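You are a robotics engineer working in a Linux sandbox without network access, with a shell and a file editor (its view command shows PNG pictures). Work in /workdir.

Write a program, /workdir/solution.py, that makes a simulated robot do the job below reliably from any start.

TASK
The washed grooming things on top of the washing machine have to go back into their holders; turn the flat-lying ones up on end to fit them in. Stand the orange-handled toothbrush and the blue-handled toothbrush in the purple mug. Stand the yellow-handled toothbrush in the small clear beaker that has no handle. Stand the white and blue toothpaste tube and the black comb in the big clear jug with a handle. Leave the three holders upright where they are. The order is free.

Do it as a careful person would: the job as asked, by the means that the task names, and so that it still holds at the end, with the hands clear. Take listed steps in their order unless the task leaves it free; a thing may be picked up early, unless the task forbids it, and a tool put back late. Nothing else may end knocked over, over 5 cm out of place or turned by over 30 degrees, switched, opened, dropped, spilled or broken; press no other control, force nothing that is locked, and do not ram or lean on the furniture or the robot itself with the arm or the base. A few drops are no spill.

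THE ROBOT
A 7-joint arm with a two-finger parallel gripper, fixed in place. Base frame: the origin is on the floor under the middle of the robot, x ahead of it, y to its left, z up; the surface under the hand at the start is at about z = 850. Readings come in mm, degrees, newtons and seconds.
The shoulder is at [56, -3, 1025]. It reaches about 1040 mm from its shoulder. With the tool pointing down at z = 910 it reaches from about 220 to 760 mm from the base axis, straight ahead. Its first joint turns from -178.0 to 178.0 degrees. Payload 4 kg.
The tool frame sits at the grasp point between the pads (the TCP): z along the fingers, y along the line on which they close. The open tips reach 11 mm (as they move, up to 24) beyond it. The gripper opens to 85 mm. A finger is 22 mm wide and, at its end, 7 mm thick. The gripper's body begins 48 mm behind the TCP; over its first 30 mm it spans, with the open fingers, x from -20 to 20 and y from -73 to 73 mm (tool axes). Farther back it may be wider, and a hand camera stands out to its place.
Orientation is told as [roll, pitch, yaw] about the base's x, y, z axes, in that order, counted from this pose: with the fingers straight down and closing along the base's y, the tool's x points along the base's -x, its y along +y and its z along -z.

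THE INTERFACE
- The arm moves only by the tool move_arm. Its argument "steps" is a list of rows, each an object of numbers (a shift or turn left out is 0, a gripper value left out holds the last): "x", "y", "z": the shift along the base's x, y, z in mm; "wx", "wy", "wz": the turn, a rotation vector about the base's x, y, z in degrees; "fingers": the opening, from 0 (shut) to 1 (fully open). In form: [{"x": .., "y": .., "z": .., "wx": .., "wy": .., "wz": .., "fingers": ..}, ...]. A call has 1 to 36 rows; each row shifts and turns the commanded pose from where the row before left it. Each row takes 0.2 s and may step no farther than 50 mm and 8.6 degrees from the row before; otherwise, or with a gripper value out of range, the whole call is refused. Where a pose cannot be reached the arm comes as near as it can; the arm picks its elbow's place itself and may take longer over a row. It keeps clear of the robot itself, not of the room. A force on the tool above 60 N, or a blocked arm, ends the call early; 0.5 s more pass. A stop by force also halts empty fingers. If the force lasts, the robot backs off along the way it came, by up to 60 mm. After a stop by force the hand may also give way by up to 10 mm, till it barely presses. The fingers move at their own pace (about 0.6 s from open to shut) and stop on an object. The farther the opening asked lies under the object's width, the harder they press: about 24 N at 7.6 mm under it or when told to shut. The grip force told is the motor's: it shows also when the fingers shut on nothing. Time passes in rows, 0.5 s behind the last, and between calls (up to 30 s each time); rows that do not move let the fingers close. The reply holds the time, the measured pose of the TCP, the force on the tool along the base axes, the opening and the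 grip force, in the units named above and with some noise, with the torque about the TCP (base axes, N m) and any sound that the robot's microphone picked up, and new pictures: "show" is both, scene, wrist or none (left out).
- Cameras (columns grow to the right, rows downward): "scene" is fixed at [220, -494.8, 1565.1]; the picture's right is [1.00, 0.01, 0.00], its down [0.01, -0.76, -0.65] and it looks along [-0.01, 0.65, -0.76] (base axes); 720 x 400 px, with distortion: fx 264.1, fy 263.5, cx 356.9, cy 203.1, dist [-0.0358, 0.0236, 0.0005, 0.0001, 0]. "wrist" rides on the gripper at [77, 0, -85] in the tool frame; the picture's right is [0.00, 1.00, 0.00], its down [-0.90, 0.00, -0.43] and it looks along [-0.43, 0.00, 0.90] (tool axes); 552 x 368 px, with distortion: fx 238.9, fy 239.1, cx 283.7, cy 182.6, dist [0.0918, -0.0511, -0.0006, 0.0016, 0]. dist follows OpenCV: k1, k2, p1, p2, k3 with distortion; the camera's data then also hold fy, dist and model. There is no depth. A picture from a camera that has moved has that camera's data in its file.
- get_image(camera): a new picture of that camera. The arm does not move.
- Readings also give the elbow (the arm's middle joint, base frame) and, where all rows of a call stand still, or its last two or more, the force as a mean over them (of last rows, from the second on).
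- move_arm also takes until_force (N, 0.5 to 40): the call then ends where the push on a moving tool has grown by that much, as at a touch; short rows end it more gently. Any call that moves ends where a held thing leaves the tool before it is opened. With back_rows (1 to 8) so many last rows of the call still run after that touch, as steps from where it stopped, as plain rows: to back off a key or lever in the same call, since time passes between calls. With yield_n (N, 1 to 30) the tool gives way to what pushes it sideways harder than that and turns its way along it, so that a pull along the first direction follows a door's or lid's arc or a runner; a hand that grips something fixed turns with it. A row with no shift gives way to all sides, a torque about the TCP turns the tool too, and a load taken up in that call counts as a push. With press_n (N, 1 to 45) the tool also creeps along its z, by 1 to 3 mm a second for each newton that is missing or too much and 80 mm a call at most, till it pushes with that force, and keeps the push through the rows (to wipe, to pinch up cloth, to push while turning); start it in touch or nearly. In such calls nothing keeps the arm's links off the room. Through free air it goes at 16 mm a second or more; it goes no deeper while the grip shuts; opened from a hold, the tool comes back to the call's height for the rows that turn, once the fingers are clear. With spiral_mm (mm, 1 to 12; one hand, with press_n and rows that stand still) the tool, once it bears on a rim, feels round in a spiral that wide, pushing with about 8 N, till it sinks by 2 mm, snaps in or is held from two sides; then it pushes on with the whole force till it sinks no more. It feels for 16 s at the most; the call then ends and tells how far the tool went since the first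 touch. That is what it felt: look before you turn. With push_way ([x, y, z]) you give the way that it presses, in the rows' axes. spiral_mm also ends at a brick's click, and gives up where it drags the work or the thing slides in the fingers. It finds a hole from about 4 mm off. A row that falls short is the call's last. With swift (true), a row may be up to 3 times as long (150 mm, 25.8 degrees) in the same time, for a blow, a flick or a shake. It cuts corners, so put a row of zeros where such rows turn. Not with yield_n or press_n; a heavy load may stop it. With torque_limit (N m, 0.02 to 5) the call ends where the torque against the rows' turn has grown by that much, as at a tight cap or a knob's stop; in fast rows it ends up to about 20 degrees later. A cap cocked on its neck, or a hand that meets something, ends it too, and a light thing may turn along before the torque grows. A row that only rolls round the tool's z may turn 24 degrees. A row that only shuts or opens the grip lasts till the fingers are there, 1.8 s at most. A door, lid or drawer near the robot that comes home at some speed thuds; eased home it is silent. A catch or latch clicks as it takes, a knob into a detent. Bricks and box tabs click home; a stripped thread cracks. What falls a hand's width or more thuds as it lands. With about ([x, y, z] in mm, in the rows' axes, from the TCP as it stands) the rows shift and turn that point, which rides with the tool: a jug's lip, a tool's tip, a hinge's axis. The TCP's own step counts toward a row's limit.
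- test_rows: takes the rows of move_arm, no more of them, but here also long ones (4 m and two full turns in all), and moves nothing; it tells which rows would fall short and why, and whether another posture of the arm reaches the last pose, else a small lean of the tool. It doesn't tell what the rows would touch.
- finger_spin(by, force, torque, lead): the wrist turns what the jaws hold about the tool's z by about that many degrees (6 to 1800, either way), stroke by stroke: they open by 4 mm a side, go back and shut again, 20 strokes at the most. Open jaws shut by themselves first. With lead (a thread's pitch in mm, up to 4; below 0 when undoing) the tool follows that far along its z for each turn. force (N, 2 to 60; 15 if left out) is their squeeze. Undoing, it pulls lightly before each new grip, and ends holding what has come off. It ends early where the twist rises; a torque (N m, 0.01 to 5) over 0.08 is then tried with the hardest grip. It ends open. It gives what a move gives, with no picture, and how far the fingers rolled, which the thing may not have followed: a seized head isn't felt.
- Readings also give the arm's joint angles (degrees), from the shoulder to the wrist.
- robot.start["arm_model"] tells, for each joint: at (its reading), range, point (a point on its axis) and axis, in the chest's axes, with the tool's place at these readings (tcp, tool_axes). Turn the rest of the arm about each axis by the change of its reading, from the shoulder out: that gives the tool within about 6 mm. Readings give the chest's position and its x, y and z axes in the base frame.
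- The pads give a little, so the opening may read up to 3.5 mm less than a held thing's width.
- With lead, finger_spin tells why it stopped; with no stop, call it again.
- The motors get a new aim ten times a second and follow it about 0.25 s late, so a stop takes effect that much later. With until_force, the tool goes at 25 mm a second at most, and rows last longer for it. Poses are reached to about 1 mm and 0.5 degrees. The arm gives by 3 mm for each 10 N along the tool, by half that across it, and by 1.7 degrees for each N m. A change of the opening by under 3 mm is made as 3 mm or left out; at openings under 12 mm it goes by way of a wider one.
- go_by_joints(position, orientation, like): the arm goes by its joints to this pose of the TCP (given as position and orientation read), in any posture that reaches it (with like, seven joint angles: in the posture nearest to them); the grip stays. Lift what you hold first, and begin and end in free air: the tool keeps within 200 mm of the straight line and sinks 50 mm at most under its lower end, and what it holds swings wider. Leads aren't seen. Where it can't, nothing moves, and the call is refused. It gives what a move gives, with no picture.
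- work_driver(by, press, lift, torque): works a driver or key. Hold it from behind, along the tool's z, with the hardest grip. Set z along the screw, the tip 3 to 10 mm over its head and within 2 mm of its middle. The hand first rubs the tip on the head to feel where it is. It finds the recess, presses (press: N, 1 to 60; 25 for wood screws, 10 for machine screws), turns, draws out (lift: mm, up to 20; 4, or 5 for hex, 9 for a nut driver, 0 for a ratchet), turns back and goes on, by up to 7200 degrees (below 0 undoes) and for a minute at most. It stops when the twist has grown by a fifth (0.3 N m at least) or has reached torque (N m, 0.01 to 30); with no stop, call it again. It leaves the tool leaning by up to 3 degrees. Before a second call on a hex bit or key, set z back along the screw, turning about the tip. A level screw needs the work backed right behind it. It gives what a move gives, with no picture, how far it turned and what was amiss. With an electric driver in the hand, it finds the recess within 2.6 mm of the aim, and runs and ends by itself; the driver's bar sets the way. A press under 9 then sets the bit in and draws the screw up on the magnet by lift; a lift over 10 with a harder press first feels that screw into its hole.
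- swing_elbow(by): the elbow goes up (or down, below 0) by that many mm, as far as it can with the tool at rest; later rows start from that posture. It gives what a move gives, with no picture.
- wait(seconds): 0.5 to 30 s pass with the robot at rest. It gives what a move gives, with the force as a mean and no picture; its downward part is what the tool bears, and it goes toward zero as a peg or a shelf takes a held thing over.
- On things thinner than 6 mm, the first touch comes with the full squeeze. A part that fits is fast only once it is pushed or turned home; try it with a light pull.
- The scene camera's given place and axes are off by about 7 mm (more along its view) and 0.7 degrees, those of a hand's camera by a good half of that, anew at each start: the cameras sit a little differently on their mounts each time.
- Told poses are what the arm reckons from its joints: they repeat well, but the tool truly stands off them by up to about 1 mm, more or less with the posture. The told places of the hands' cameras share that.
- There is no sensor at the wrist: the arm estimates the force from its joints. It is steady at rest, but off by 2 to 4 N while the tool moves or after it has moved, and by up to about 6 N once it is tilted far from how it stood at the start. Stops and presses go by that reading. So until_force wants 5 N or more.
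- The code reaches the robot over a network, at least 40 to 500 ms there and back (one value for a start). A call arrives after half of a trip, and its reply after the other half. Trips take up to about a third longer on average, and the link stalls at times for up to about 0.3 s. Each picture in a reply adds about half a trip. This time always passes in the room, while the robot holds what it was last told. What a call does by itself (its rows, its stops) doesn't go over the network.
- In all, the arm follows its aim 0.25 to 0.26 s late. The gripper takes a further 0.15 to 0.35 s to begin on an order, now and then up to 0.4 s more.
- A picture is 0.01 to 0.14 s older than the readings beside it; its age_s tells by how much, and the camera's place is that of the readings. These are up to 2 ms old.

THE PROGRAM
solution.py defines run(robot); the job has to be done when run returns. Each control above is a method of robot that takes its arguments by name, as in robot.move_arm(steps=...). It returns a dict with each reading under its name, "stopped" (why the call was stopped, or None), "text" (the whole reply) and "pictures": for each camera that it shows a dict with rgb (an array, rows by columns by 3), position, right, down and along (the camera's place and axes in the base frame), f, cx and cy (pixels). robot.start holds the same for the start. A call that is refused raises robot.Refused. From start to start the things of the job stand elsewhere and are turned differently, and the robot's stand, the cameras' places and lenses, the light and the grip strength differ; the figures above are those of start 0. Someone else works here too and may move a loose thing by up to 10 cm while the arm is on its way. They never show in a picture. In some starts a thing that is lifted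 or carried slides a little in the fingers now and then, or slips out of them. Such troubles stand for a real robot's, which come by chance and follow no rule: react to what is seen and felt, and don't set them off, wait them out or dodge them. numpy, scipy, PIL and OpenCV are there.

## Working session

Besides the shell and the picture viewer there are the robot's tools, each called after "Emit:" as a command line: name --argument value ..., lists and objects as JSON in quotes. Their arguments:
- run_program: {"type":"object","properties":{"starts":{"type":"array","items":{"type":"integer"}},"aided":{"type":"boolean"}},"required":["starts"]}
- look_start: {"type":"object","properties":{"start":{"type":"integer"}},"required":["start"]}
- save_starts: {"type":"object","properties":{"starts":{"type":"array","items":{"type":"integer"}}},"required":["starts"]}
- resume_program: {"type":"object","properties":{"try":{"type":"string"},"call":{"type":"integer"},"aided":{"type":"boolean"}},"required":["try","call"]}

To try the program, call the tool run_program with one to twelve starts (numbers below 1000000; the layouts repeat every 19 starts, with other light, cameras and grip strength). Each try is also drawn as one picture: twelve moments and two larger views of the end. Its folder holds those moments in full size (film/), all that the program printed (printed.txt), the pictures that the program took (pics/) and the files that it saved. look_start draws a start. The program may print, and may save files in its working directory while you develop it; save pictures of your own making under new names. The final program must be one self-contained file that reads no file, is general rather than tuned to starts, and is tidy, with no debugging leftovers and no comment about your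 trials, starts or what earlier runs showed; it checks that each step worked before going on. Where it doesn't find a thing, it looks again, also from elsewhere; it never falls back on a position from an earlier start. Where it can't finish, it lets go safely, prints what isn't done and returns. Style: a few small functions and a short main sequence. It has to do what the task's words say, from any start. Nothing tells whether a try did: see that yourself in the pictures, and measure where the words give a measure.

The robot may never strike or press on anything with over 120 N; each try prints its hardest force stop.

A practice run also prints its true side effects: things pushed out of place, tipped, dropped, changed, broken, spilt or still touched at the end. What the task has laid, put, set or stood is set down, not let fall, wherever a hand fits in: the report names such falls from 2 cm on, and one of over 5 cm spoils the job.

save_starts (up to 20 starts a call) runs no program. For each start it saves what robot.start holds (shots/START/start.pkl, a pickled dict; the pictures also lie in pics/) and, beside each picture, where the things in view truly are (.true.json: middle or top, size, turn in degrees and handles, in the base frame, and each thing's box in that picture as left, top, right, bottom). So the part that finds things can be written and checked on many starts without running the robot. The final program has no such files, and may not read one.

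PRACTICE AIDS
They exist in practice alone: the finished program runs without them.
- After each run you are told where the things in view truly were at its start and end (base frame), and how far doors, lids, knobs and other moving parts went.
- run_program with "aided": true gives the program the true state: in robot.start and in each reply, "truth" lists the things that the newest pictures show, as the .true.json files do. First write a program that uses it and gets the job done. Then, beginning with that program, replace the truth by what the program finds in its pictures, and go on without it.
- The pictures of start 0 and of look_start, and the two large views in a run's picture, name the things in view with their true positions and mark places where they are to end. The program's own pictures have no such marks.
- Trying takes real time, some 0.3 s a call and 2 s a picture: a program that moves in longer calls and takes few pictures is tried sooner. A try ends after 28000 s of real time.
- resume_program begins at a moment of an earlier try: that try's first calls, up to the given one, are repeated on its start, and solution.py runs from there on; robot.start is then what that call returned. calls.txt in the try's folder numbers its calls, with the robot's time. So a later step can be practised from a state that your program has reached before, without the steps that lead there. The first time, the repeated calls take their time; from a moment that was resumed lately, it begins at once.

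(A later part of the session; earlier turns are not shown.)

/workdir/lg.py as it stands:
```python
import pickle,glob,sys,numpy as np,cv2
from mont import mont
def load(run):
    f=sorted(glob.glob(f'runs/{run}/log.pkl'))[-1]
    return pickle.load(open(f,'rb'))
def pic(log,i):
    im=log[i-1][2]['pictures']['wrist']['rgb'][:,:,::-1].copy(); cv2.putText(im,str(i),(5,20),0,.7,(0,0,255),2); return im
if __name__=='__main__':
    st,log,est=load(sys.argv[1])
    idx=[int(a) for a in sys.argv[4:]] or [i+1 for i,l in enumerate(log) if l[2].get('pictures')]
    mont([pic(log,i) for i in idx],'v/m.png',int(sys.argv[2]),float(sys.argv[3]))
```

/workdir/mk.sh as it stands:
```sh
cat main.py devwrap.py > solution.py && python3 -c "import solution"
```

```bash
cd /workdir && sh mk.sh && wc -l main.py solution.py && cat main.py
```

```text
  986 main.py
 1029 solution.py
 2015 total
"""Stand the toothbrushes, the toothpaste tube and the comb in their holders on the washing machine.

Everything is found with the hand camera, by fitting simple models to its pictures.
Lengths are in mm and angles in degrees. Poses are 4 x 4 matrices, or stacks of them.
"""
from contextlib import suppress
from dataclasses import dataclass

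import cv2
import numpy as np
from scipy.ndimage import distance_transform_edt, map_coordinates
from scipy.optimize import least_squares
from scipy.spatial.transform import Rotation

TOP = 850.0                                 # height of the washing machine's top
TOP_SIZE = np.array([535.0, 596.0])         # its depth and width
FLOOR = 4.0                                 # thickness of a holder's bottom
SHOULDER = np.array([58.0, 0.0, 1025.0])
UPPER_ARM, FOREARM, HAND = 421.0, 314.0, 310.0
CAMERA = np.array([77.0, 0.0, -85.0])       # in the tool frame
PINCH = np.array([-3.0, 0.0, 18.0])         # where a thing sits between the pads, in the tool frame
OPEN = 85.0
SPREAD = 16.0                               # how far the fingers part to let go
UP = np.array([0.0, 0.0, 1.0])


class Setback(Exception):
    """A step did not work out."""


# ---------------------------------------------------------------- geometry

def turn(axes, *degrees):
    angles = np.stack(np.broadcast_arrays(*degrees), -1)
    return Rotation.from_euler(axes, angles.reshape(-1, len(axes)), degrees=True).as_matrix().reshape(angles.shape[:-1] + (3, 3))


def toward(degrees):
    return np.stack([np.cos(np.radians(degrees)), np.sin(np.radians(degrees)), np.zeros_like(degrees)], -1)


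def bearing(vector):
    return np.degrees(np.arctan2(vector[..., 1], vector[..., 0]))


def length(vector):
    return np.linalg.norm(vector, axis=-1)


def grid(*axes):
    return np.stack(np.meshgrid(*axes, indexing="ij"), -1).reshape(-1, len(axes)).astype(float)


def disc(radius, step):
    offsets = grid(*[np.arange(-(radius // step), radius // step + 1) * step] * 2)
    return offsets[length(offsets) <= radius]


def frame(rotation=np.eye(3), origin=(0.0, 0.0, 0.0)):
    pose = np.zeros(np.broadcast_shapes(rotation.shape[:-2], np.shape(origin)[:-1]) + (4, 4))
    pose[..., :3, :3], pose[..., :3, 3], pose[..., 3, 3] = rotation, origin, 1
    return pose


def shift(offset):
    return frame(origin=offset)


def place(pose):
    return pose[..., :3, 3]


def placed(pose, points):
    return np.asarray(points) @ np.swapaxes(pose[..., :3, :3], -1, -2) + pose[..., None, :3, 3]


def raised(pose, height):
    return shift(np.multiply.outer(height, UP)) @ pose


def on_top(xy):
    return np.c_[xy[:, :2], np.full(len(xy), TOP)]


def flat_poses(p):
    """Poses on the top, from rows of x, y and yaw."""
    return frame(turn("z", p[:, 2]), on_top(p))


def around(pose, radius, step):
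    return place(pose)[:2] + disc(radius, step)


def close(a, b, mm, degrees):
    angle = np.degrees(Rotation.from_matrix(a[:3, :3] @ b[:3, :3].T).magnitude())
    return length(place(a) - place(b)) < mm and angle < degrees


def facing(yaw, tilt):
    """The hand's axes. The camera is on the side away from the yaw; a tilt below 0 swings it under the hand."""
    return turn("ZY", yaw, np.add(tilt, 180))


def twist(pose):
    """How far the hand is turned clockwise from facing away from the base. The last joint cannot pass 0 or 360."""
    return (bearing(place(pose)) + 90 - bearing(pose[..., :3, 1])) % 360


def stance(pose):
    """Place, yaw and tilt of a hand pose."""
    tilt = np.degrees(np.arctan2(pose[..., 2, 0], -pose[..., 2, 2]))
    return np.concatenate([place(pose), np.stack([bearing(place(pose)) - twist(pose), tilt], -1)], -1)


def best_fit(score, seeds, steps, keep=12):
    """The parameters with the best score, and that score: the best seeds are refined in ever smaller steps."""
    values = np.concatenate([score(part) for part in np.array_split(seeds, len(seeds) // 2000 + 1)])
    best = seeds[np.argsort(-values)[:keep]]
    moves = grid(*[[0, -step, step] for step in steps])
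    for scale in 0.7 ** np.arange(7):
        tries = best[:, None] + moves * scale
        values = score(tries.reshape(-1, len(steps))).reshape(len(best), -1)
        best = tries[np.arange(len(best)), values.argmax(1)]
    return best[values.max(1).argmax()], values.max()


# ---------------------------------------------------------------- pictures

def ramp(value, low, high):
    return np.clip((value - low) / (high - low), 0, 1)


def tool_pose(reply):
    return frame(turn("xyz", *reply["orientation"]) @ facing(0, 0), reply["position"])


def tip_reach(opening):
    """How far the fingertips stand beyond the TCP."""
    return np.interp(opening, [0, 30, 45, 65, 85], [24, 23.7, 22, 18, 11])


def colour_layers(rgb):
    """How well each pixel fits each colour, from 0 to 1, after balancing on the white top."""
    rgb = rgb.astype(np.float32) + 1
    grey = rgb.mean(2)
    white = (np.ptp(rgb, axis=2) < 0.3 * grey) & (grey >= np.percentile(grey, 70))
    rgb = cv2.GaussianBlur(rgb / np.median(rgb[white], axis=0), (0, 0), 0.8)
    grey = rgb.mean(2)
    r, g, b = np.moveaxis(rgb / (rgb.max(2, keepdims=True) + 0.1), 2, 0)
    return {"grey": grey,
            "light": ramp(grey, 0.65, 1.15),
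            "black": ramp(rgb.max(2), 0.8, 0.3),
            "orange": ramp(np.minimum(r - g, 0.7 * (r - b)), 0.08, 0.45),
            "yellow": ramp(g - b - np.abs(r - g), 0.05, 0.55),
            "blue": ramp(b - r, 0.05, 0.55),
            "purple": ramp(np.minimum(r, b) - g, 0.03, 0.2)}


class View:
    """A picture of the hand camera, with its place and its colour layers."""

    def __init__(self, reply, mount):
        self.camera, self.tool, self.opening = reply["pictures"]["wrist"], tool_pose(reply), reply["width"]
        self.layers = colour_layers(self.camera["rgb"])
        self.set_mount(mount)

    def set_mount(self, mount):
        """Shift and roll the camera from its told place."""
        axes = np.array([self.camera[name] for name in ("right", "down", "along")]).T
        self.eye, self.axes = self.camera["position"] + axes @ mount[:3], axes @ turn("z", mount[3])
        tips = grid([11], [-self.opening / 2, self.opening / 2], [tip_reach(self.opening)])
        self.tips = self.project(placed(self.tool, tips))

    def project(self, points):
        x, y, z = np.moveaxis((points - self.eye) @ self.axes, -1, 0)
        x, y = np.clip(x / np.maximum(z, 1), -1.4, 1.4), np.clip(y / np.maximum(z, 1), -1, 1)
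        k1, k2, p1, p2 = self.camera["dist"][:4]
        r2 = x * x + y * y
        gain = 1 + k1 * r2 + k2 * r2 * r2
        u = x * gain + 2 * p1 * x * y + p2 * (r2 + 2 * x * x)
        v = y * gain + 2 * p2 * x * y + p1 * (r2 + 2 * y * y)
        return np.stack([u * self.camera["f"] + self.camera["cx"], v * self.camera["fy"] + self.camera["cy"]], -1)

    def shows(self, pixels):
        """Which pixels lie in the picture and are not covered by the fingers."""
        u, v = np.moveaxis(pixels, -1, 0)
        rows, columns = self.layers["grey"].shape
        (left, row), (right, _) = self.tips
        beside_fingers = (v < row) | ((u > left + 8) & (u < right - 8) & (v < row + 100))
        return beside_fingers & (u > 2) & (u < columns - 3) & (v > 2) & (v < rows - 3)

    def read(self, layer, pixels):
        return map_coordinates(self.layers[layer], [pixels[..., 1], pixels[..., 0]], order=1)


def calibrate(views):
    """The camera's offset on its mount, from the outline of the open fingertips."""
    view, y = views[0], views[0].opening / 2
    grey = np.max([v.camera["rgb"] for v in views], 0).mean(2)
    grey = cv2.resize(grey, None, fx=3, fy=3, interpolation=cv2.INTER_CUBIC)
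    dark = grey < 0.55 * np.percentile(grey[len(grey) // 2:], 70)
    gap = (distance_transform_edt(~dark) - distance_transform_edt(dark) + dark - 0.5) / 3
    edges = [([7, y + 1.5, 11], [7, y + 5, 11]), ([0, y, 11], [-8, y, 11]), ([-12, y, 0], [-12, y, -22])]
    outline = np.vstack([np.linspace(a, b, 6) * [1, side, 1] for a, b in edges for side in (1, -1)])

    def misfit(mount):
        view.set_mount(mount)
        return map_coordinates(gap, view.project(placed(view.tool, outline)).T[::-1] * 3 + 1, order=1)

    limit = np.array([18, 18, 18, 2])
    fits = [least_squares(misfit, seed, bounds=(-limit, limit), loss="soft_l1", f_scale=0.5)
            for seed in grid([-4, 4], [-4, 4], [-4, 4], [0])]
    return min(fits, key=lambda fit: fit.cost).x


# ---------------------------------------------------------------- models

@dataclass
class Mark:
    """Points of a thing that should (weight above 0) or should not show a colour."""
    layer: str
    weight: float
    points: np.ndarray
    normals: np.ndarray = None

    def above(self, height):
        kept = self.points[:, 2] > height
        return Mark(self.layer, self.weight, self.points[kept], None if self.normals is None else self.normals[kept])


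@dataclass(eq=False)
class Holder:
    """A cup with the radii of its base and rim. Its frame stands on the top, with x toward any handle."""
    name: str
    base: float
    rim: float
    height: float
    least_fit: float        # the fit from which it counts as seen
    purple: bool = False
    handle: np.ndarray = None
    pose: np.ndarray = None
    views: list = None      # the last close pictures of it

    @property
    def body(self):
        rings = [(self.rim, self.height - 2), ((self.rim + self.base) / 2, self.height / 2), (self.base, FLOOR)]
        wall = np.vstack([(radius - 1) * toward(np.arange(0, 360, 10)) + z * UP for radius, z in rings])
        return np.vstack([balls(wall, 2)] + ([] if self.handle is None else [balls(self.handle, 8)]))


@dataclass(eq=False)
class Thing:
    """A grooming thing. Its frame has the origin at its foot, z along it and y across its broad side."""
    name: str
    holder: Holder
    marks: list
    body: np.ndarray
    lying: np.ndarray       # its pose when it lies on the origin, with its foot toward -x
    least_fit: float        # the fit from which it counts as seen on the top
    faint_fit: float        # the fit that will do where it is partly hidden, in a holder or in the hand
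    grip_at: float          # how far from its foot it is taken when it lies
    grip_tilt: float
    width: float
    lean: float             # how it should lean when it is let go
    reversible: bool = False
    can_stand: bool = False
    pose: np.ndarray = None
    views: list = None
    stowed: bool = False
    tries: int = 0


@dataclass
class Grip:
    hand: np.ndarray
    held: np.ndarray        # the thing's pose in the tool frame
    opening: float          # the opening to come with
    cost: float


def balls(centres, radius):
    """Bodies are sets of balls: rows of x, y, z and radius."""
    return np.c_[centres, np.broadcast_to(radius, len(centres))]


def lying_pose(middle, height, slope=0):
    return frame(turn("ZY", 180, -90 - slope), height * UP) @ shift(-middle * UP)


def brush(colour, holder):
    handle, neck = np.linspace(12, 88, 8), np.linspace(106, 140, 5)
    marks = [Mark(colour, 0.7, grid([0], [-2, 2], handle)), Mark(colour, -0.7, grid([0], [-9, 9], handle)),
             Mark(colour, 0.3, grid([0], [0], [3, 6, 93, 96])), Mark(colour, -0.3, grid([0], [0], [-5, -2, 100, 103])),
             Mark("light", 0.3, grid([0], [0], neck)), Mark("light", -0.3, grid([0], [-8, 8], neck)),
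             Mark("blue", 0.5, grid([0], [-8, 0, 8], [162, 171, 180]))]
    axis = grid([0], [0], np.linspace(5, 177, 22))
    body = balls(axis, np.interp(axis[:, 2], [100, 145, 165], [5.5, 4, 10]))
    return Thing(f"{colour} toothbrush", holder, marks, body, lying_pose(50, 6),
                 least_fit=0.5, faint_fit=0.25, grip_at=126, grip_tilt=30, width=10, lean=15)


def comb(holder):
    along, across = np.linspace(8, 152, 14), [-12, -4, 4, 12]
    marks = [Mark("black", 0.3, grid([0], [-6, 6], along)), Mark("black", -0.3, grid([0], [-24, 24], along)),
             Mark("black", 0.4, grid([0], [-14, 14], along)), Mark("black", -0.4, grid([0], [-18, 18], along)),
             Mark("black", 0.3, grid([0], across, [2, 5, 155, 158])),
             Mark("black", -0.3, grid([0], across, [-5, -2, 162, 165]))]
    body = balls(grid([0], [-13, 0, 13], np.linspace(3, 157, 16)), 3)
    return Thing("comb", holder, marks, body, lying_pose(80, 2.5),
                 least_fit=0.42, faint_fit=0.21, grip_at=140, grip_tilt=40, width=32, lean=6, reversible=True)


def tube(holder):
    def section(z):
        share = ramp(z, 20, 158)
        return 15.7 - 14.7 * share ** 1.7, 15.5 + 9 * share

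    def on_faces(weight, *patches):
        angle, z = np.vstack([grid(*patch) for patch in patches]).T
        (x, y, _), (depth, breadth) = toward(angle).T, section(z)
        points, normals = np.c_[x * depth, y * breadth, z], np.c_[x * breadth, y * depth, 0.1 * x * breadth]
        normals /= length(normals)[:, None]
        return Mark("blue", weight, np.r_[points, points * [-1, -1, 1]], np.r_[normals, normals * [-1, -1, 1]])

    band, name, stripe = [-52, -35, -12, 12, 35, 52], np.linspace(80, 124, 6), np.linspace(56, 141, 7)
    marks = [on_faces(0.6, (band, [25, 43])), on_faces(-0.6, (band, [16, 51.5]), ([-81, 81], [26.5, 41.5])),
             on_faces(0.7, ([-36, -14], name), ([37], stripe)),
             on_faces(-0.7, ([-56, 3, 22, 54], name), ([-36, -14, 10], [69, 135, 150]))]
    centres = grid([0], [-1, 0, 1], np.linspace(17, 155, 13))
    depth, breadth = section(centres[:, 2])
    centres[:, 1] *= breadth - depth
    return Thing("toothpaste tube", holder, marks, balls(centres, depth + 1), lying_pose(35, 15, 5),
                 least_fit=0.32, faint_fit=0.06, grip_at=130, grip_tilt=30, width=42, lean=0, can_stand=True)


def hand_body(opening):
    y, tip = opening / 2, tip_reach(opening)
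    finger = np.array([[6, y + 3, tip - 5, 5], [-6, y + 3, tip - 5, 5], [6, y + 4, tip - 15, 6], [-6, y + 4, tip - 15, 6],
                       [0, y + 6, tip - 28, 12], [0, y + 16, tip - 46, 16], [0, 0.6 * y + 12, -45, 21],
                       [0, 0.5 * y + 36, -52, 18], [0, 0.25 * y + 46, -75, 19], [0, 18, -90, 32], [55, 25, -148, 27]])
    middle = [[83, 0, -98, 22], [55, 0, -110, 22], [-42, 0, -110, 24], [0, 0, -120, 44], [0, 0, -170, 48], [0, 0, -220, 48]]
    return np.vstack([finger, finger * [1, -1, 1, 1], middle])


def moved(body, pose):
    return balls(placed(pose, body[:, :3]), body[:, 3])


class Scene:
    """The top, the holders and the things, as far as they have been found."""

    def __init__(self, top):
        handle = np.array([[54, 0, 116], [64, 0, 113], [75, 0, 109], [84, 0, 100], [87, 0, 88],
                           [87, 0, 76], [86, 0, 64], [80, 0, 52], [68, 0, 45], [55, 0, 41]])
        mug = Holder("mug", 30, 37, 88, least_fit=0.7, purple=True)
        jug = Holder("jug", 40, 46.5, 125, least_fit=0.25, handle=handle)
        beaker = Holder("beaker", 26.5, 32.5, 85, least_fit=0.25)
< truncated lines 362-642 >
...earance(hand, poses, obstacles)) + crowding(2 * clearance(load, poses, obstacles))
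        cost += more_to_come * 0.05 * length(p[:, :2] - room * toward(p[:, 2])[:, :2]) + 0.002 * abs(twist(poses) - twist(now))
        return -cost - 10 * ramp(length(p[:, :2]), room, room + 20)

    seeds = np.array([[*foot, yaw, thing.lean] for foot in disc(room, 6) for yaw in range(0, 360, 12)])
    return best_fit(score, seeds, [3, 3, 5, 4], keep=3)[0]


def viewpoint(pose, angle, now):
    """The hand pose from which the camera sees a place on the top closely, clear of the fingers and their load.

    The hand is turned by the angle from facing outward, to the side that it is on now.
    """
    side = 1 if twist(now) < 180 else -1
    sight, target, tilts = CAMERA + [-70, 100 * side, 300], place(pose) + 70 * UP, np.arange(-25, 6, 5)
    poses = frame(facing(bearing(target) - side * angle, tilts), target) @ shift(-sight)
    return poses[np.argmin(length(place(within_reach(poses)) - place(poses)) + tilts)]


# ---------------------------------------------------------------- the arm

def straight(start, end, mm, degrees):
    """Hand poses from one pose to another, in steps of at most this size."""
    a, b = stance(start), stance(end)
    count = int(max(length((b - a)[:3]) / mm, length((b - a)[3:]) / degrees)) + 1
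    steps = np.linspace(a, b, count + 1)[1:]
    return frame(facing(steps[:, 3], steps[:, 4]), steps[:, :3])


class Arm:
    def __init__(self, robot):
        self.robot, self.reply, self.mount = robot, robot.start, np.zeros(4)
        self.thing = None                   # what is in the hand
        self.grip = self.held = None        # how it was taken, and its pose in the tool frame as last seen

    @property
    def pose(self):
        return tool_pose(self.reply)

    @property
    def opening(self):
        return self.reply["width"]

    def call(self, control, **arguments):
        try:
            self.reply = getattr(self.robot, control)(**arguments)
        except self.robot.Refused as refusal:
            raise Setback(f"a move was refused: {refusal}") from refusal
        if self.thing and self.opening < 1.5:
            self.thing = None
            raise Setback("it slipped out of the fingers")

    def follow(self, poses, **options):
        """Pass through the poses, one in each row. False if something stopped the arm."""
        for part in np.array_split(poses, (len(poses) - 1) // 36 + 1):
            before = np.concatenate([[self.pose], part[:-1]])
            turns = Rotation.from_matrix((part @ np.linalg.inv(before))[:, :3, :3]).as_rotvec(degrees=True)
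            rows = np.hstack([place(part) - place(before), turns]).tolist()
            self.call("move_arm", steps=[dict(zip(("x", "y", "z", "wx", "wy", "wz"), row)) for row in rows], **options)
            if self.reply["stopped"] or not close(self.pose, part[-1], 8, 2):
                self.call("wait", seconds=0.5)
                return False
        return True

    def move(self, goal, mm=25):
        if not self.follow(straight(self.pose, goal, mm, 6)):
            raise Setback("the arm did not get where it should")

    def feel(self, goal, mm):
        """Go gently toward the goal. False if the hand or its load met something on the way."""
        return self.follow(straight(self.pose, goal, mm, 2), until_force=6)

    def travel(self, goal, ceiling, roughly=False):
        """Rise above the ceiling and go to over the goal. The hand is level during a long turn."""
        body = hand_body(self.opening)
        if self.thing:
            body = np.vstack([body, moved(self.thing.body, self.held)])
        stops = [self.pose, aloft(self.pose, body, ceiling), aloft(goal, body, ceiling)]
        a, b = stance(stops[1]), stance(stops[2])
        if abs(a[3] - b[3]) > 120:
            stops[2:2] = [frame(facing(bearing(a + b) + end[3] - bearing(end), 0), (a + b)[:3] / 2) for end in (a, b)]
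        legs = [straight(start, end, 28, 6.5) for start, end in zip(stops, stops[1:])]
        path = np.concatenate([legs[0], aloft(np.concatenate(legs[1:]), body, ceiling)])
        if not self.follow(within_reach(path)) and not roughly:
            raise Setback("the arm did not get where it should")

    def straighten(self, azimuth):
        """Take up a plain posture, with the elbow up and the hand high above the top."""
        self.call("go_by_joints", position=(430 * toward(azimuth) + (TOP + 350) * UP).tolist(),
                  orientation=[0, 0, azimuth - 40], like=[azimuth, 10, 0, 70, 0, 100, 140])

    def open(self, opening):
        self.call("move_arm", steps=[{"fingers": min(opening / OPEN, 1.0)}])

    def look(self):
        self.call("move_arm", steps=[{"z": 0.0}], show="wrist")
        return View(self.reply, self.mount)

    def look_from(self, poses, ceiling):
        views = []
        for pose in poses:
            self.travel(pose, ceiling, roughly=True)
            views.append(self.look())
        return views


# ---------------------------------------------------------------- looking

def sweep(arm, scene, stations=((30, 420, 0), (2, 430, 0), (-26, 440, 0), (-20, 540, -12), (5, 540, -12), (28, 540, -12))):
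    """Pictures from high above the top, at stations given by bearing from its middle, distance from the base and tilt.

    The places and the hand's yaw change from one survey to the next.
    """
    aside, angle = [(0, 20), (-7, 45), (7, 70)][scene.surveys % 3]
    azimuths, radii, tilts = (np.array(stations) + [bearing(place(scene.top)) + aside, 0, 0]).T
    poses = frame(facing(azimuths - angle, tilts), radii[:, None] * toward(azimuths) + (TOP + 340) * UP)
    return arm.look_from(poses, scene.ceiling())


def middle_of(item, pose):
    """The pose, shifted to the part by which the item is found."""
    return pose if isinstance(item, Holder) or upright(pose) else pose @ np.linalg.inv(item.lying)


def find_top(arm, scene):
    """Calibrate the hand camera and find the top, looking again from over its likeliest place until it shows well."""
    views = []
    for _ in range(3):
        views += sweep(arm, scene, [(-25, 480, -10), (0, 480, -10), (25, 480, -10)])
        arm.mount = calibrate(views)
        for view in views:
            view.set_mount(arm.mount)
        scene.top, fit = locate_top(views)
        if fit > 1.3:
            return


def inspect(arm, scene, item, spot):
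    """Whether two close pictures from different sides show the holder or the loose thing at about this spot."""
    item.views = arm.look_from([viewpoint(spot, angle, arm.pose) for angle in (25, 90)], scene.ceiling())
    pose, fit = locate(item, item.views, scene.free_places(item, spot, 30))
    item.pose = pose if fit > item.least_fit else None
    return item.pose is not None


def search(arm, scene, item, views):
    """Try the likeliest places in the views, with a close look unless a thing shows plainly, until the item is found."""
    item.pose, places = None, scene.free_places(item, scene.top, length(TOP_SIZE) / 2)
    for _ in range(4):
        guess, fit = locate(item, views, places)
        if isinstance(item, Thing) and fit > 0.5:
            item.pose = guess
        if item.pose is not None or inspect(arm, scene, item, middle_of(item, guess)):
            return True
        places = places[length(places - place(middle_of(item, guess))[:2]) > 50]
    return False


def find_holder(arm, scene, holder, views):
    if search(arm, scene, holder, views) and holder.handle is not None:
        holder.pose = locate_handle(holder, views + holder.views)


def seen_in_holder(thing):
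    """Whether the last close pictures of its holder show the thing standing in it."""
    pose, fit = (None, 0) if thing.holder.pose is None else locate_stowed(thing, thing.holder.views)
    thing.stowed = fit > thing.faint_fit
    thing.pose = pose if thing.stowed else None
    return thing.stowed


def survey(arm, scene):
    """Find the holders, and each thing in its holder or on the top."""
    views = sweep(arm, scene)
    scene.surveys += 1
    for item in scene.found():
        item.pose = None
    for holder in scene.holders:
        find_holder(arm, scene, holder, views)
    for thing in sorted(scene.things, key=lambda thing: -thing.least_fit):
        if not (thing.stowed and seen_in_holder(thing)) and not search(arm, scene, thing, views):
            seen_in_holder(thing)


def still_there(arm, scene, holder, bound_for):
    """Whether one picture, taken on the way to a hand pose, shows the holder in its place."""
    views = arm.look_from([viewpoint(holder.pose, 55, bound_for)], scene.ceiling())
    return holder_likeness(holder, on_top(around(holder.pose, 4, 2)), views).max() > 0.85 * holder.least_fit


def revisit(arm, scene, holder):
    """Look closely at a holder, searching for it if it has been moved, and at what has been put in it."""
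    before = holder.pose
    if inspect(arm, scene, holder, before) and length(place(holder.pose) - place(before)) < 10:
        holder.pose = frame(before[:3, :3], place(holder.pose))
    else:
        find_holder(arm, scene, holder, sweep(arm, scene))
    if holder.pose is None:
        raise Setback(f"the {holder.name} is not to be seen")
    for thing in scene.things:
        if thing.holder is holder and thing.stowed:
            seen_in_holder(thing)


def follow_up(scene, thing, view):
    """Find a loose thing again near its last place."""
    pose, fit = locate_loose(thing, [view], scene.free_places(thing, middle_of(thing, thing.pose), 120), trust=0.15)
    if fit < 0.7 * thing.least_fit:
        raise Setback("it is no longer where it was")
    thing.pose = pose


def check_load(arm, view):
    """See how the thing sits in the hand now."""
    held, fit = locate_held(arm.thing, arm.grip.held, view)
    if fit < arm.thing.faint_fit:
        raise Setback("it sits badly in the fingers")
    arm.held = held


# ---------------------------------------------------------------- the job

def come_over(arm, scene, thing):
    """Bring the open hand just over the thing, checking on the way that it is still there. Gives the grip."""
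    for _ in range(4):
        grip = plan_grip(scene, thing, arm.pose)
        arm.travel(grip.hand, scene.ceiling())
        arm.open(grip.opening)
        for height in [50] if upright(thing.pose) else [130, 50]:
            arm.move(raised(grip.hand, height))
            follow_up(scene, thing, arm.look())
            before, grip = grip, plan_grip(scene, thing, arm.pose)
            if not close(before.hand, grip.hand, 12, 12):
                break
        else:
            return grip
    raise Setback("it does not stay in one place")


def pick(arm, scene, thing):
    """Take the thing and lift it a little. For a lying one, the fingertips first feel for the top."""
    grip = come_over(arm, scene, thing)
    arm.move(raised(grip.hand, 45))
    if not arm.feel(raised(grip.hand, 0 if upright(thing.pose) else 14), 4):
        raise Setback("the fingers met something")
    if not upright(thing.pose):
        overhangs = arm.feel(raised(grip.hand, -10), 2)
        if place(arm.pose)[2] - place(grip.hand)[2] > 6:
            raise Setback("the fingers met something")
        arm.move(grip.hand if overhangs else raised(arm.pose, 0.8 + tip_reach(thing.width) - tip_reach(arm.opening)))
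    arm.open(0)
    if not 3 < arm.opening < thing.width + 6:
        let_go(arm)
        raise Setback("the fingers missed it")
    arm.thing, arm.grip, arm.held, thing.pose = thing, grip, grip.held, None
    arm.move(raised(arm.pose, 40), 10)
    check_load(arm, arm.look())
    if not close(arm.held, grip.held, 40, 20):
        raise Setback("it slid in the fingers")


def let_go(arm):
    arm.thing = None
    arm.open(arm.opening + SPREAD)
    arm.move(arm.pose @ shift(-35 * UP), 12)


def line_up(arm, scene, thing):
    """Bring the load over its holder, checking on the way that neither has shifted. Gives the pose to set it in."""
    for attempt in range(5):
        choice = plan_setting(scene, thing, arm.held, arm.opening + SPREAD, arm.pose)
        planned = setting_poses(thing, arm.held, choice[None])[0]
        if attempt == 0 and not still_there(arm, scene, thing.holder, planned):
            revisit(arm, scene, thing.holder)
            continue
        arm.travel(planned, scene.ceiling())
        check_load(arm, arm.look())
        goal = setting_poses(thing, arm.held, choice[None])[0]
        if close(planned, goal, 20, 10):
            return goal
    raise Setback("it keeps shifting in the fingers")


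def stand(arm, scene, thing):
    """Lower the held thing on to its holder's floor and let it go there."""
    for _ in range(3):
        goal = line_up(arm, scene, thing)
        arm.move(within_reach(raised(goal, scene.ceiling() - TOP)))
        if arm.feel(raised(goal, thing.holder.height + 8), 5):
            arm.feel(goal, 5)
        if place(arm.pose)[2] - place(goal)[2] < 30:
            thing.pose, thing.stowed = arm.pose @ arm.held, True
            let_go(arm)
            return
        revisit(arm, scene, thing.holder)
        check_load(arm, arm.look())
    raise Setback("it does not go in")


def make_ready(arm, scene):
    """Set anything held back down where it was taken, and bring the open hand clear."""
    if arm.thing:
        if not close(arm.pose, arm.grip.hand, 50, 5):
            arm.travel(arm.grip.hand, scene.ceiling())
        arm.feel(arm.grip.hand, 4)
        let_go(arm)
    arm.travel(arm.pose, scene.ceiling() + 60, roughly=True)
    arm.open(OPEN)
    arm.straighten(float(bearing(place(scene.top))))


def put_away(arm, scene, thing):
    pick(arm, scene, thing)
    stand(arm, scene, thing)
    make_ready(arm, scene)
    revisit(arm, scene, thing.holder)
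    if not thing.stowed:
        raise Setback(f"it is not to be seen in the {thing.holder.name}")


def work(arm, scene):
    """See how things stand and put away what is left. True if there was nothing more to try."""
    make_ready(arm, scene)
    if not scene.found():
        find_top(arm, scene)
    survey(arm, scene)
    left = [thing for thing in scene.things if not thing.stowed and thing.tries < 6]
    for thing in sorted(left, key=lambda thing: thing.tries // 3):
        thing.tries += 1
        if thing.pose is not None and thing.holder.pose is not None and not thing.stowed:
            print(f"Putting the {thing.name} in the {thing.holder.name}.")
            put_away(arm, scene, thing)
    return not left


def run(robot):
    arm = Arm(robot)
    scene = Scene(arm.pose)
    for _ in range(14):
        try:
            if work(arm, scene):
                break
        except Setback as setback:
            print(f"Setback: {setback}.")
    with suppress(Setback):
        make_ready(arm, scene)
    for thing in scene.things:
        if not thing.stowed:
            print(f"Not done: the {thing.name} is not standing in the {thing.holder.name}.")
```

```bash
cd /workdir && sed -n 355,650p main.py
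```

```text
        mug = Holder("mug", 30, 37, 88, least_fit=0.7, purple=True)
        jug = Holder("jug", 40, 46.5, 125, least_fit=0.25, handle=handle)
        beaker = Holder("beaker", 26.5, 32.5, 85, least_fit=0.25)
        self.holders = [mug, jug, beaker]
        self.things = [tube(jug), comb(jug), brush("blue", mug), brush("orange", mug), brush("yellow", beaker)]
        self.top, self.surveys = top, 0

    def found(self):
        return [item for item in self.holders + self.things if item.pose is not None]

    def obstacles(self, but=None):
        return np.vstack([np.zeros((0, 4))] + [moved(item.body, item.pose) for item in self.found() if item is not but])

    def free_places(self, item, spot, radius):
        """The places on the top around a spot that nothing but the item is known to take up."""
        places, taken = around(spot, radius, 5), []
        places = places[(abs(placed(np.linalg.inv(self.top), on_top(places))[:, :2]) < TOP_SIZE / 2).all(1)]
        for other in self.found():
            if other is not item and isinstance(other, Holder):
                taken.append([*place(other.pose), other.rim])
            elif other is not item and not other.stowed:
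                taken.extend(moved(other.body, other.pose))
        for x, y, _, size in taken:
            places = places[length(places - [x, y]) > size + (item.base if isinstance(item, Holder) else 12)]
        return np.vstack([place(spot)[:2], places])

    def ceiling(self):
        """The height above which the hand and its load are clear of everything."""
        return max((self.obstacles() @ [0, 0, 1, 1]).max(initial=0), TOP + 125) + 25


# ---------------------------------------------------------------- finding

def pooled(readings):
    """The mean of (values, seen) pairs over the views; it falls where little is seen."""
    total = sum((values * seen).sum(-1) for values, seen in readings)
    count = sum(seen.sum(-1) for _, seen in readings)
    return total / (count + 0.25 * readings[0][1].shape[-1])


def likeness(marks, poses, views):
    """For each pose, how well the views show these marks there."""
    score = 0
    for mark in marks:
        points, readings = placed(poses, mark.points), []
        for view in views:
            pixels = view.project(points)
            seen = view.shows(pixels)
            if mark.normals is not None:
                rays = (view.eye - points) @ poses[..., :3, :3]
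                square_on = ramp((rays * mark.normals).sum(-1) / length(rays), 0.05, 0.5)
                seen = seen * square_on / (square_on.mean(-1, keepdims=True) + 0.05)
            readings.append((view.read(mark.layer, pixels), seen))
        score = score + mark.weight * pooled(readings)
    return score


def locate_top(views):
    """The pose of the washing machine's top, which is lighter than what lies around it, and how well it fits."""
    def side(angle, margin):
        across, along = np.roll(TOP_SIZE, angle // 90) / 2
        return grid([across + margin], np.linspace(-0.92, 0.92, 14) * along, [0]) @ turn("z", angle).T

    marks = [Mark("light", weight, side(angle, -15 * weight)) for angle in range(0, 360, 90) for weight in (1, -1)]
    azimuth, radius, skew = grid(np.arange(-100, 101, 2), np.arange(450, 801, 20), np.arange(-20, 21, 4)).T
    seeds = np.c_[radius[:, None] * toward(azimuth)[:, :2], azimuth + skew]
    params, fit = best_fit(lambda p: likeness(marks, flat_poses(p), views), seeds, [8, 8, 2])
    return flat_poses(params[None])[0], fit


def line_reading(view, points, tangents, bright=False):
    """Along a curve in space: how clearly the view shows an edge, or a bright line, on it."""
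    pixels = view.project(points)
    along = view.project(points + tangents) - pixels
    along *= 2.2 / (length(along)[..., None] + 1e-6)
    left, right = (view.read("grey", pixels + along[..., ::-1] * side) for side in ([1, -1], [-1, 1]))
    step = np.abs(left - right)
    if bright:
        value = (view.read("grey", pixels) - (left + right) / 2) / (0.012 + 0.3 * step)
    else:
        value = (step - np.abs(view.read("grey", pixels + along) - view.read("grey", pixels - along))) / (0.04 + 0.7 * step)
    return np.tanh(value), view.shows(pixels)


def holder_likeness(holder, places, views):
    """For each place on the top, how well the views show the holder's rim, sides, foot and colour there."""
    rims, outlines, tints = [], [], []
    around, share, places = np.arange(0, 360, 10.0), np.linspace(0.1, 0.9, 7)[:, None], places[:, None]
    for view in views:
        rim = places + holder.rim * toward(around) + holder.height * UP
        rims.append(line_reading(view, rim, toward(around + 90), bright=not holder.purple))
        front = bearing(view.eye - places)
        radius_at_eye = holder.base + (holder.rim - holder.base) * (view.eye[2] - TOP) / holder.height
        spread = np.degrees(np.arccos(np.clip(radius_at_eye / length((view.eye - places)[..., :2]), 0, 1)))
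        arc = front + spread * np.linspace(-0.9, 0.9, 7)
        points, tangents = [places + holder.base * toward(arc)], [toward(arc + 90)]
        for side in (toward(front + spread), toward(front - spread)):
            wall = side * (holder.rim - holder.base) + holder.height * UP
            points.append(places + holder.base * side + wall * share)
            tangents.append(np.repeat(wall / 50, len(share), 1))
        value, seen = line_reading(view, np.hstack(points), np.hstack(tangents))
        outlines.append((value, seen * (spread > 30)))
        inside = view.project(places + 0.8 * holder.base * toward(around[::4]) + 0.6 * holder.height * UP)
        tints.append((view.read("purple", inside), view.shows(inside)))
    return 0.7 * pooled(rims) + 0.5 * pooled(outlines) + (0.6 if holder.purple else -1) * pooled(tints)


def locate_holder(holder, views, places):
    """The holder's likeliest pose at these places, and how well it fits."""
    xy, fit = best_fit(lambda p: holder_likeness(holder, on_top(p), views), places, [2.5, 2.5])
    return shift([*xy, TOP]), fit


def locate_handle(holder, views):
    """The holder's pose, turned to where the views show both edges of its handle."""
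    poses = frame(turn("z", np.arange(0, 360, 4.0)), place(holder.pose))
    points, readings = placed(poses, holder.handle), []
    tangents = np.gradient(points, axis=1) / 10
    for view in views:
        across = np.cross(tangents, points - view.eye)
        readings += [line_reading(view, points + side * across / length(across)[..., None], tangents) for side in (-5, 5)]
    return poses[pooled(readings).argmax()]


def locate_loose(thing, views, places, trust=0.0):
    """The thing's likeliest pose at these places on the top, and how well it fits. The first place gains the trust."""
    def fit(rest):
        def score(p):
            return likeness(thing.marks, flat_poses(p) @ rest, views) - trust * ramp(length(p[:, :2] - places[0]), 2, 12)

        middle, layer = placed(rest, thing.marks[0].points).mean(0), thing.marks[0].layer
        blob = [Mark(layer, 1, middle + grid([-3, 0, 3], [-3, 0, 3], [0])),
                Mark(layer, -1.5, middle + 45 * toward(np.arange(0, 360, 30)))]
        spots = np.c_[places, np.zeros(len(places))]
        spots = spots[np.argsort(-likeness(blob, shift(on_top(places)), views))[:600]]
        seeds = np.vstack([spots + [0, 0, yaw] for yaw in range(0, 360, 15)])
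        params, value = best_fit(score, seeds, [4, 4, 6], keep=30)
        return flat_poses(params[None])[0] @ rest, value

    return max(map(fit, [thing.lying] + [np.eye(4)] * thing.can_stand), key=lambda found: found[1])


def locate_stowed(thing, views):
    """The thing's likeliest pose in its holder, and how well it fits. Only its upper part shows there."""
    holder, marks = thing.holder, [mark.above(70) for mark in thing.marks if mark.points[:, 2].max() > 70]

    def poses(p):
        foot, axis = np.c_[p[:, :2], np.full(len(p), FLOOR)], np.c_[p[:, 2:4] - p[:, :2], np.full(len(p), holder.height - FLOOR)]
        lean = np.degrees(np.arccos(axis[:, 2] / length(axis)))
        return shift(place(holder.pose)) @ frame(turn("ZYZ", bearing(axis), lean, p[:, 4] - bearing(axis)), foot)

    def score(p):
        outside = ramp(length(p[:, :2]) - holder.base, -4, 20) + ramp(length(p[:, 2:4]) - holder.rim, -4, 20)
        return likeness(marks, poses(p), views) - outside

    seeds = np.array([[*foot, *crossing, roll] for foot in disc(holder.base - 4, 11)
                      for crossing in disc(holder.rim - 4, 7) for roll in range(0, 180, 30)])
    params, value = best_fit(score, seeds, [6, 6, 4, 4, 15])
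    return poses(params[None])[0], value


def locate_held(thing, held, view):
    """The thing's pose in the tool frame, after any slide or swing between the pads, and how well it fits.

    These are hard to tell apart, so a change counts only where it fits clearly better, all the more one against gravity.
    """
    def poses(p):
        return frame(turn("y", p[:, 1]), PINCH) @ frame(turn("z", p[:, 2]), -PINCH) @ held @ shift(np.outer(-p[:, 0], UP))

    def score(p):
        doubt = 0.06 * ramp(-p[:, 1], 0, 4) + 0.3 * ramp(p[:, 1], 0, 6) + 0.3 * ramp(-p[:, 0], 3, 9) + abs(p) @ [0.002, 0.001, 0.01]
        return likeness(thing.marks, view.tool @ poses(p), [view]) - doubt

    params, fit = best_fit(score, grid(np.arange(-9, 46, 3), np.arange(-75, 10, 3), [-4, -2, 0, 2, 4]), [2, 2, 1])
    return poses(params[None])[0], fit


def locate(item, views, places):
    return (locate_holder if isinstance(item, Holder) else locate_loose)(item, views, places)


# ---------------------------------------------------------------- planning

def clearance(body, poses, obstacles):
    """The body's least gap to the obstacles, at each pose and on the way straight up from it."""
    x, y, z = np.moveaxis(placed(poses, body[:, :3]), -1, 0).astype(np.float32)
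    gaps = np.full(x.shape, 60, np.float32)
    for ox, oy, oz, radius in obstacles.tolist():
        if x.min() - 60 < ox < x.max() + 60 and y.min() - 60 < oy < y.max() + 60:
            gaps = np.minimum(gaps, np.sqrt((x - ox) ** 2 + (y - oy) ** 2 + np.maximum(z - oz, 0) ** 2) - radius)
    return (gaps - body[:, 3]).min(-1)


def aloft(poses, body, ceiling):
    """The poses, raised as far as it takes to have the body above the ceiling."""
    lowest = (placed(poses, body[:, :3])[..., 2] - body[:, 3]).min(-1)
    return raised(poses, np.maximum(ceiling - lowest, 0))


def wrist(poses):
    """From the shoulder to the wrist."""
    return place(poses) - HAND * poses[..., :3, 2] - SHOULDER


def within_reach(poses):
    """The poses, shifted level to where the arm is long enough for them and its elbow need not lean back."""
    arm = wrist(poses)
    out, height = length(arm[..., :2]), arm[..., 2]
    least = np.sqrt(np.maximum((FOREARM + 45) ** 2 - (height - UPPER_ARM) ** 2, 0))
    most = np.sqrt(np.maximum((UPPER_ARM + FOREARM - 12) ** 2 - height ** 2, 0))
    return shift((np.clip(out, least, most) - out)[..., None] * toward(bearing(arm))) @ poses


def strain(poses):
    """A cost that rises steeply toward the ends of the arm's reach and of its wrist joints."""
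    span = length(wrist(poses))
    forearm = np.arccos(np.clip((FOREARM ** 2 + span ** 2 - UPPER_ARM ** 2) / (2 * FOREARM * span), -1, 1))
    bend = np.degrees(np.arccos((wrist(poses) * poses[..., :3, 2]).sum(-1) / span) - forearm)
    elbow_room, outward = length(wrist(poses) - UPPER_ARM * UP) - FOREARM, abs(twist(poses) - 180)
    margins = [(UPPER_ARM + FOREARM - 15 - span) / 10, (span - 300) / 20, (elbow_room - 35) / 15,
               (114 - bend) / 3, (170 - outward) / 6]
    return np.exp(-np.array(margins)).sum(0) - 0.002 * outward


def crowding(gap):
    return 3 * np.exp(-gap / 7)


def grips_lying(thing):
    """Hand poses that pinch a lying thing at the top's level, slanting back over its upper end."""
    ends = [thing.pose] + [thing.pose @ frame(turn("x", 180), 160 * UP)] * thing.reversible
    for pose in ends:
        for tilt, along in grid(np.arange(thing.grip_tilt, 0, -10), thing.grip_at + np.array([0, 7])):
            spot = on_top(placed(pose, [along * UP]))[0]
            hand = frame(facing(bearing(pose[:3, 2]), tilt), spot + UP) @ shift([11, 0, -tip_reach(thing.width)])
            cost = 0.03 * (thing.grip_tilt - tilt + abs(thing.grip_at - along))
            yield Grip(hand, np.linalg.inv(hand) @ pose, thing.width + 22, cost)


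def grips_standing(thing):
    """Hand poses that take the standing tube near its top, by its edges or else by its faces, which taper."""
    for quarter, skew, tilt in grid(range(4), range(-20, 21, 5), [-45, -55, -65]):
        pose = thing.pose @ frame(turn("z", 90 * quarter + skew))
        hand = frame(facing(bearing(pose[:3, 0]), tilt), place(pose) + thing.grip_at * UP) @ shift([0, 0, -12])
        held = np.linalg.inv(hand) @ pose @ frame(turn("z", -90 * quarter))
        by_edges = quarter % 2 == 0
        yield Grip(hand, held, 78 if by_edges else 60, (0 if by_edges else 3) + (skew / 15) ** 2 + 0.02 * abs(tilt + 45))


def upright(pose):
    return pose[2, 2] > 0.7


def plan_grip(scene, thing, now):
    """The grip with the most room and the least strain. One like the hand's pose now is favoured."""
    obstacles, ceiling = scene.obstacles(but=thing), scene.ceiling()

    def cost(grip):
        lifted = aloft(grip.hand, moved(thing.body, grip.held), ceiling)
        gap = clearance(hand_body(grip.opening), grip.hand, obstacles)
        return grip.cost + strain(grip.hand) + strain(lifted) + crowding(gap) - 0.3 * close(grip.hand, now, 200, 6)

    return min((grips_standing if upright(thing.pose) else grips_lying)(thing), key=cost)


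def setting_poses(thing, held, p):
    """Hand poses that set the held thing's foot on its holder's floor, by foot offset, yaw and lean."""
    slant = np.degrees(np.arctan2(-held[0, 2], -held[2, 2]))
    foot = place(thing.holder.pose) + np.c_[p[:, :2], FLOOR + 1 + thing.body[0, 3] * np.abs(np.sin(np.radians(p[:, 3])))]
    return frame(facing(p[:, 2], p[:, 3] - slant), foot) @ shift(-place(held))


def plan_setting(scene, thing, held, opening, now):
    """The foot offset, yaw and lean that leave the most room for the hand and the thing, with little turning from now."""
    holder, obstacles, ceiling = thing.holder, scene.obstacles(but=thing), scene.ceiling()
    load, hand = moved(thing.body, held), hand_body(opening)
    hand = np.vstack([hand, hand[-8:] - [0, 0, 35, 0]])
    more_to_come = any(other.holder is holder and not other.stowed for other in scene.things if other is not thing)
    room = holder.base - thing.body[0, 3] - 8

    def score(p):
        poses = setting_poses(thing, held, p)
        cost = strain(poses) + strain(aloft(poses, load, ceiling)) + ((p[:, 3] - thing.lean) / 20) ** 2
        cost += crowding(clearance(hand, poses, obstacles)) + crowding(2 * clearance(load, poses, obstacles))
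        cost += more_to_come * 0.05 * length(p[:, :2] - room * toward(p[:, 2])[:, :2]) + 0.002 * abs(twist(poses) - twist(now))
        return -cost - 10 * ramp(length(p[:, :2]), room, room + 20)

    seeds = np.array([[*foot, yaw, thing.lean] for foot in disc(room, 6) for yaw in range(0, 360, 12)])
    return best_fit(score, seeds, [3, 3, 5, 4], keep=3)[0]


def viewpoint(pose, angle, now):
    """The hand pose from which the camera sees a place on the top closely, clear of the fingers and their load.

    The hand is turned by the angle from facing outward, to the side that it is on now.
    """
```

```bash
cd /workdir && cat devwrap.py && cat mk.sh && cat tr.py | head -60
```

```text
# ---- development logging
import pickle as _pk, time as _t, traceback as _tb
np.set_printoptions(suppress=True, precision=1, linewidth=200)
_LOG=[]; _T0=_t.time()
def _note(*a):
    with open('dbg.txt','a') as f: _print(f'[{len(_LOG)} {_t.time()-_T0:.0f}s]',*a,file=f)
def _fmt(x):
    if isinstance(x,np.ndarray) and x.shape==(4,4):
        return f'<{x[:3,3].round(1)} z-az {bearing(x[:3,2]):.0f} lean {np.degrees(np.arccos(np.clip(x[2,2],-1,1))):.0f} x-az {bearing(x[:3,0]):.0f}>'
    if isinstance(x,Grip): return f'hand {stance(x.hand)} held {place(x.held)} open {x.opening}'
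    if isinstance(x,(tuple,list)): return ' '.join(map(_fmt,x))
    if isinstance(x,(float,np.floating)): return f'{x:.2f}'
    return str(x)
_EST=[]
def _wrap(name):
    f=globals()[name]
    def g(*a,**k):
        t=_t.time(); r=f(*a,**k)
        who=[x.name for x in a if isinstance(x,(Thing,Holder))]
        _note(name,*who,_fmt(r),f'({_t.time()-t:.1f}s)'); _EST.append((len(_LOG),name,who,(r.hand,r.held,r.opening) if isinstance(r,Grip) else r)); return r
    globals()[name]=g
for _n in ('calibrate','locate_top','locate_holder','locate_handle','locate_loose','locate_stowed','locate_held','plan_grip','plan_setting'):
    if _n in globals(): _wrap(_n)
class _Proxy:
    def __init__(s,r): s._r=r; s.start=r.start; s.Refused=r.Refused
    def __getattr__(s,n):
        def g(**k):
            r=getattr(s._r,n)(**k); _LOG.append((n,k,dict(r)))
            if 'position' in r and not r.get('pictures'):
                _note('  ',n,len(k.get('steps',[])),'t',r['time_s'],stance(tool_pose(r)),'j',np.round(r['joint angles']).astype(int).tolist(),'F',r['ft_force'],'w',r['width'],r['stopped'] or '',r.get('sound') or '')
            return r
        return g
_run=run
_print=print
def print(*a):
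    _note('PRINT',*a)
    if not str(a[0]).startswith('Putting'): _print(f'[{len(_LOG)}]',*a)
def run(robot):
    try: _run(_Proxy(robot))
    except Exception: _note(_tb.format_exc()); print(_tb.format_exc()[-600:])
    finally: _pk.dump((robot.start,_LOG,_EST),open('log.pkl','wb'))
cat main.py devwrap.py > solution.py && python3 -c "import solution"
"""tr.py RUN [a b]: calls, estimates and changes of the truth"""
import lg,sys,re,numpy as np
run=sys.argv[1]; a,b=(int(sys.argv[2]),int(sys.argv[3])) if len(sys.argv)>3 else (0,9999)
mode=sys.argv[4] if len(sys.argv)>4 else 'all'
st,log,est=lg.load(run)
SH={'toothbrush':'br','purple tooth mug':'mug','mint paste tube':'tube','measuring jug':'jug','comb':'comb','rinsing beaker':'beak','hair wax jar':'wax'}
lines={}
for l in open(f'runs/{run}/dbg.txt'):
    m=re.match(r'\[(\d+) \d+s\]\s+(.*)',l)
    if m:
        t=m[2].replace('move_arm','mv').replace('toothbrush','').replace('toothpaste ','').replace('locate_','').replace(': the force on the tool changed by as much','')
        t=re.sub(r' +',' ',re.sub(r'\(\d+\.\ds\)','',t))
        if mode=='est' and re.match(r'mv|go_by',t) and 'stopped' not in t: continue
        if mode!='j': t=re.sub(r'j \[.*?\] ','',t)
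        lines.setdefault(int(m[1]),[]).append(t[:170])
seen=set()
for i,r in enumerate([st]+[l[2] for l in log]):
    out=[]
    for t in r.get('truth',[]):
        if t['name'] in SH:
            k=(t['name'],*t['centre'],t['tilt'])
            if not any(q[0]==k[0] and max(abs(x-y) for x,y in zip(q[1:],k[1:]))<2 for q in seen):
                seen.add(k); out.append(f"{SH[t['name']]} {[int(x) for x in t['centre']]} y{t['yaw']:.0f} t{t['tilt']}")
    if a<=i<=b:
        for l in lines.get(i,[]): print(i,l)
        if out: print(i,'    TRUE','; '.join(out))
```

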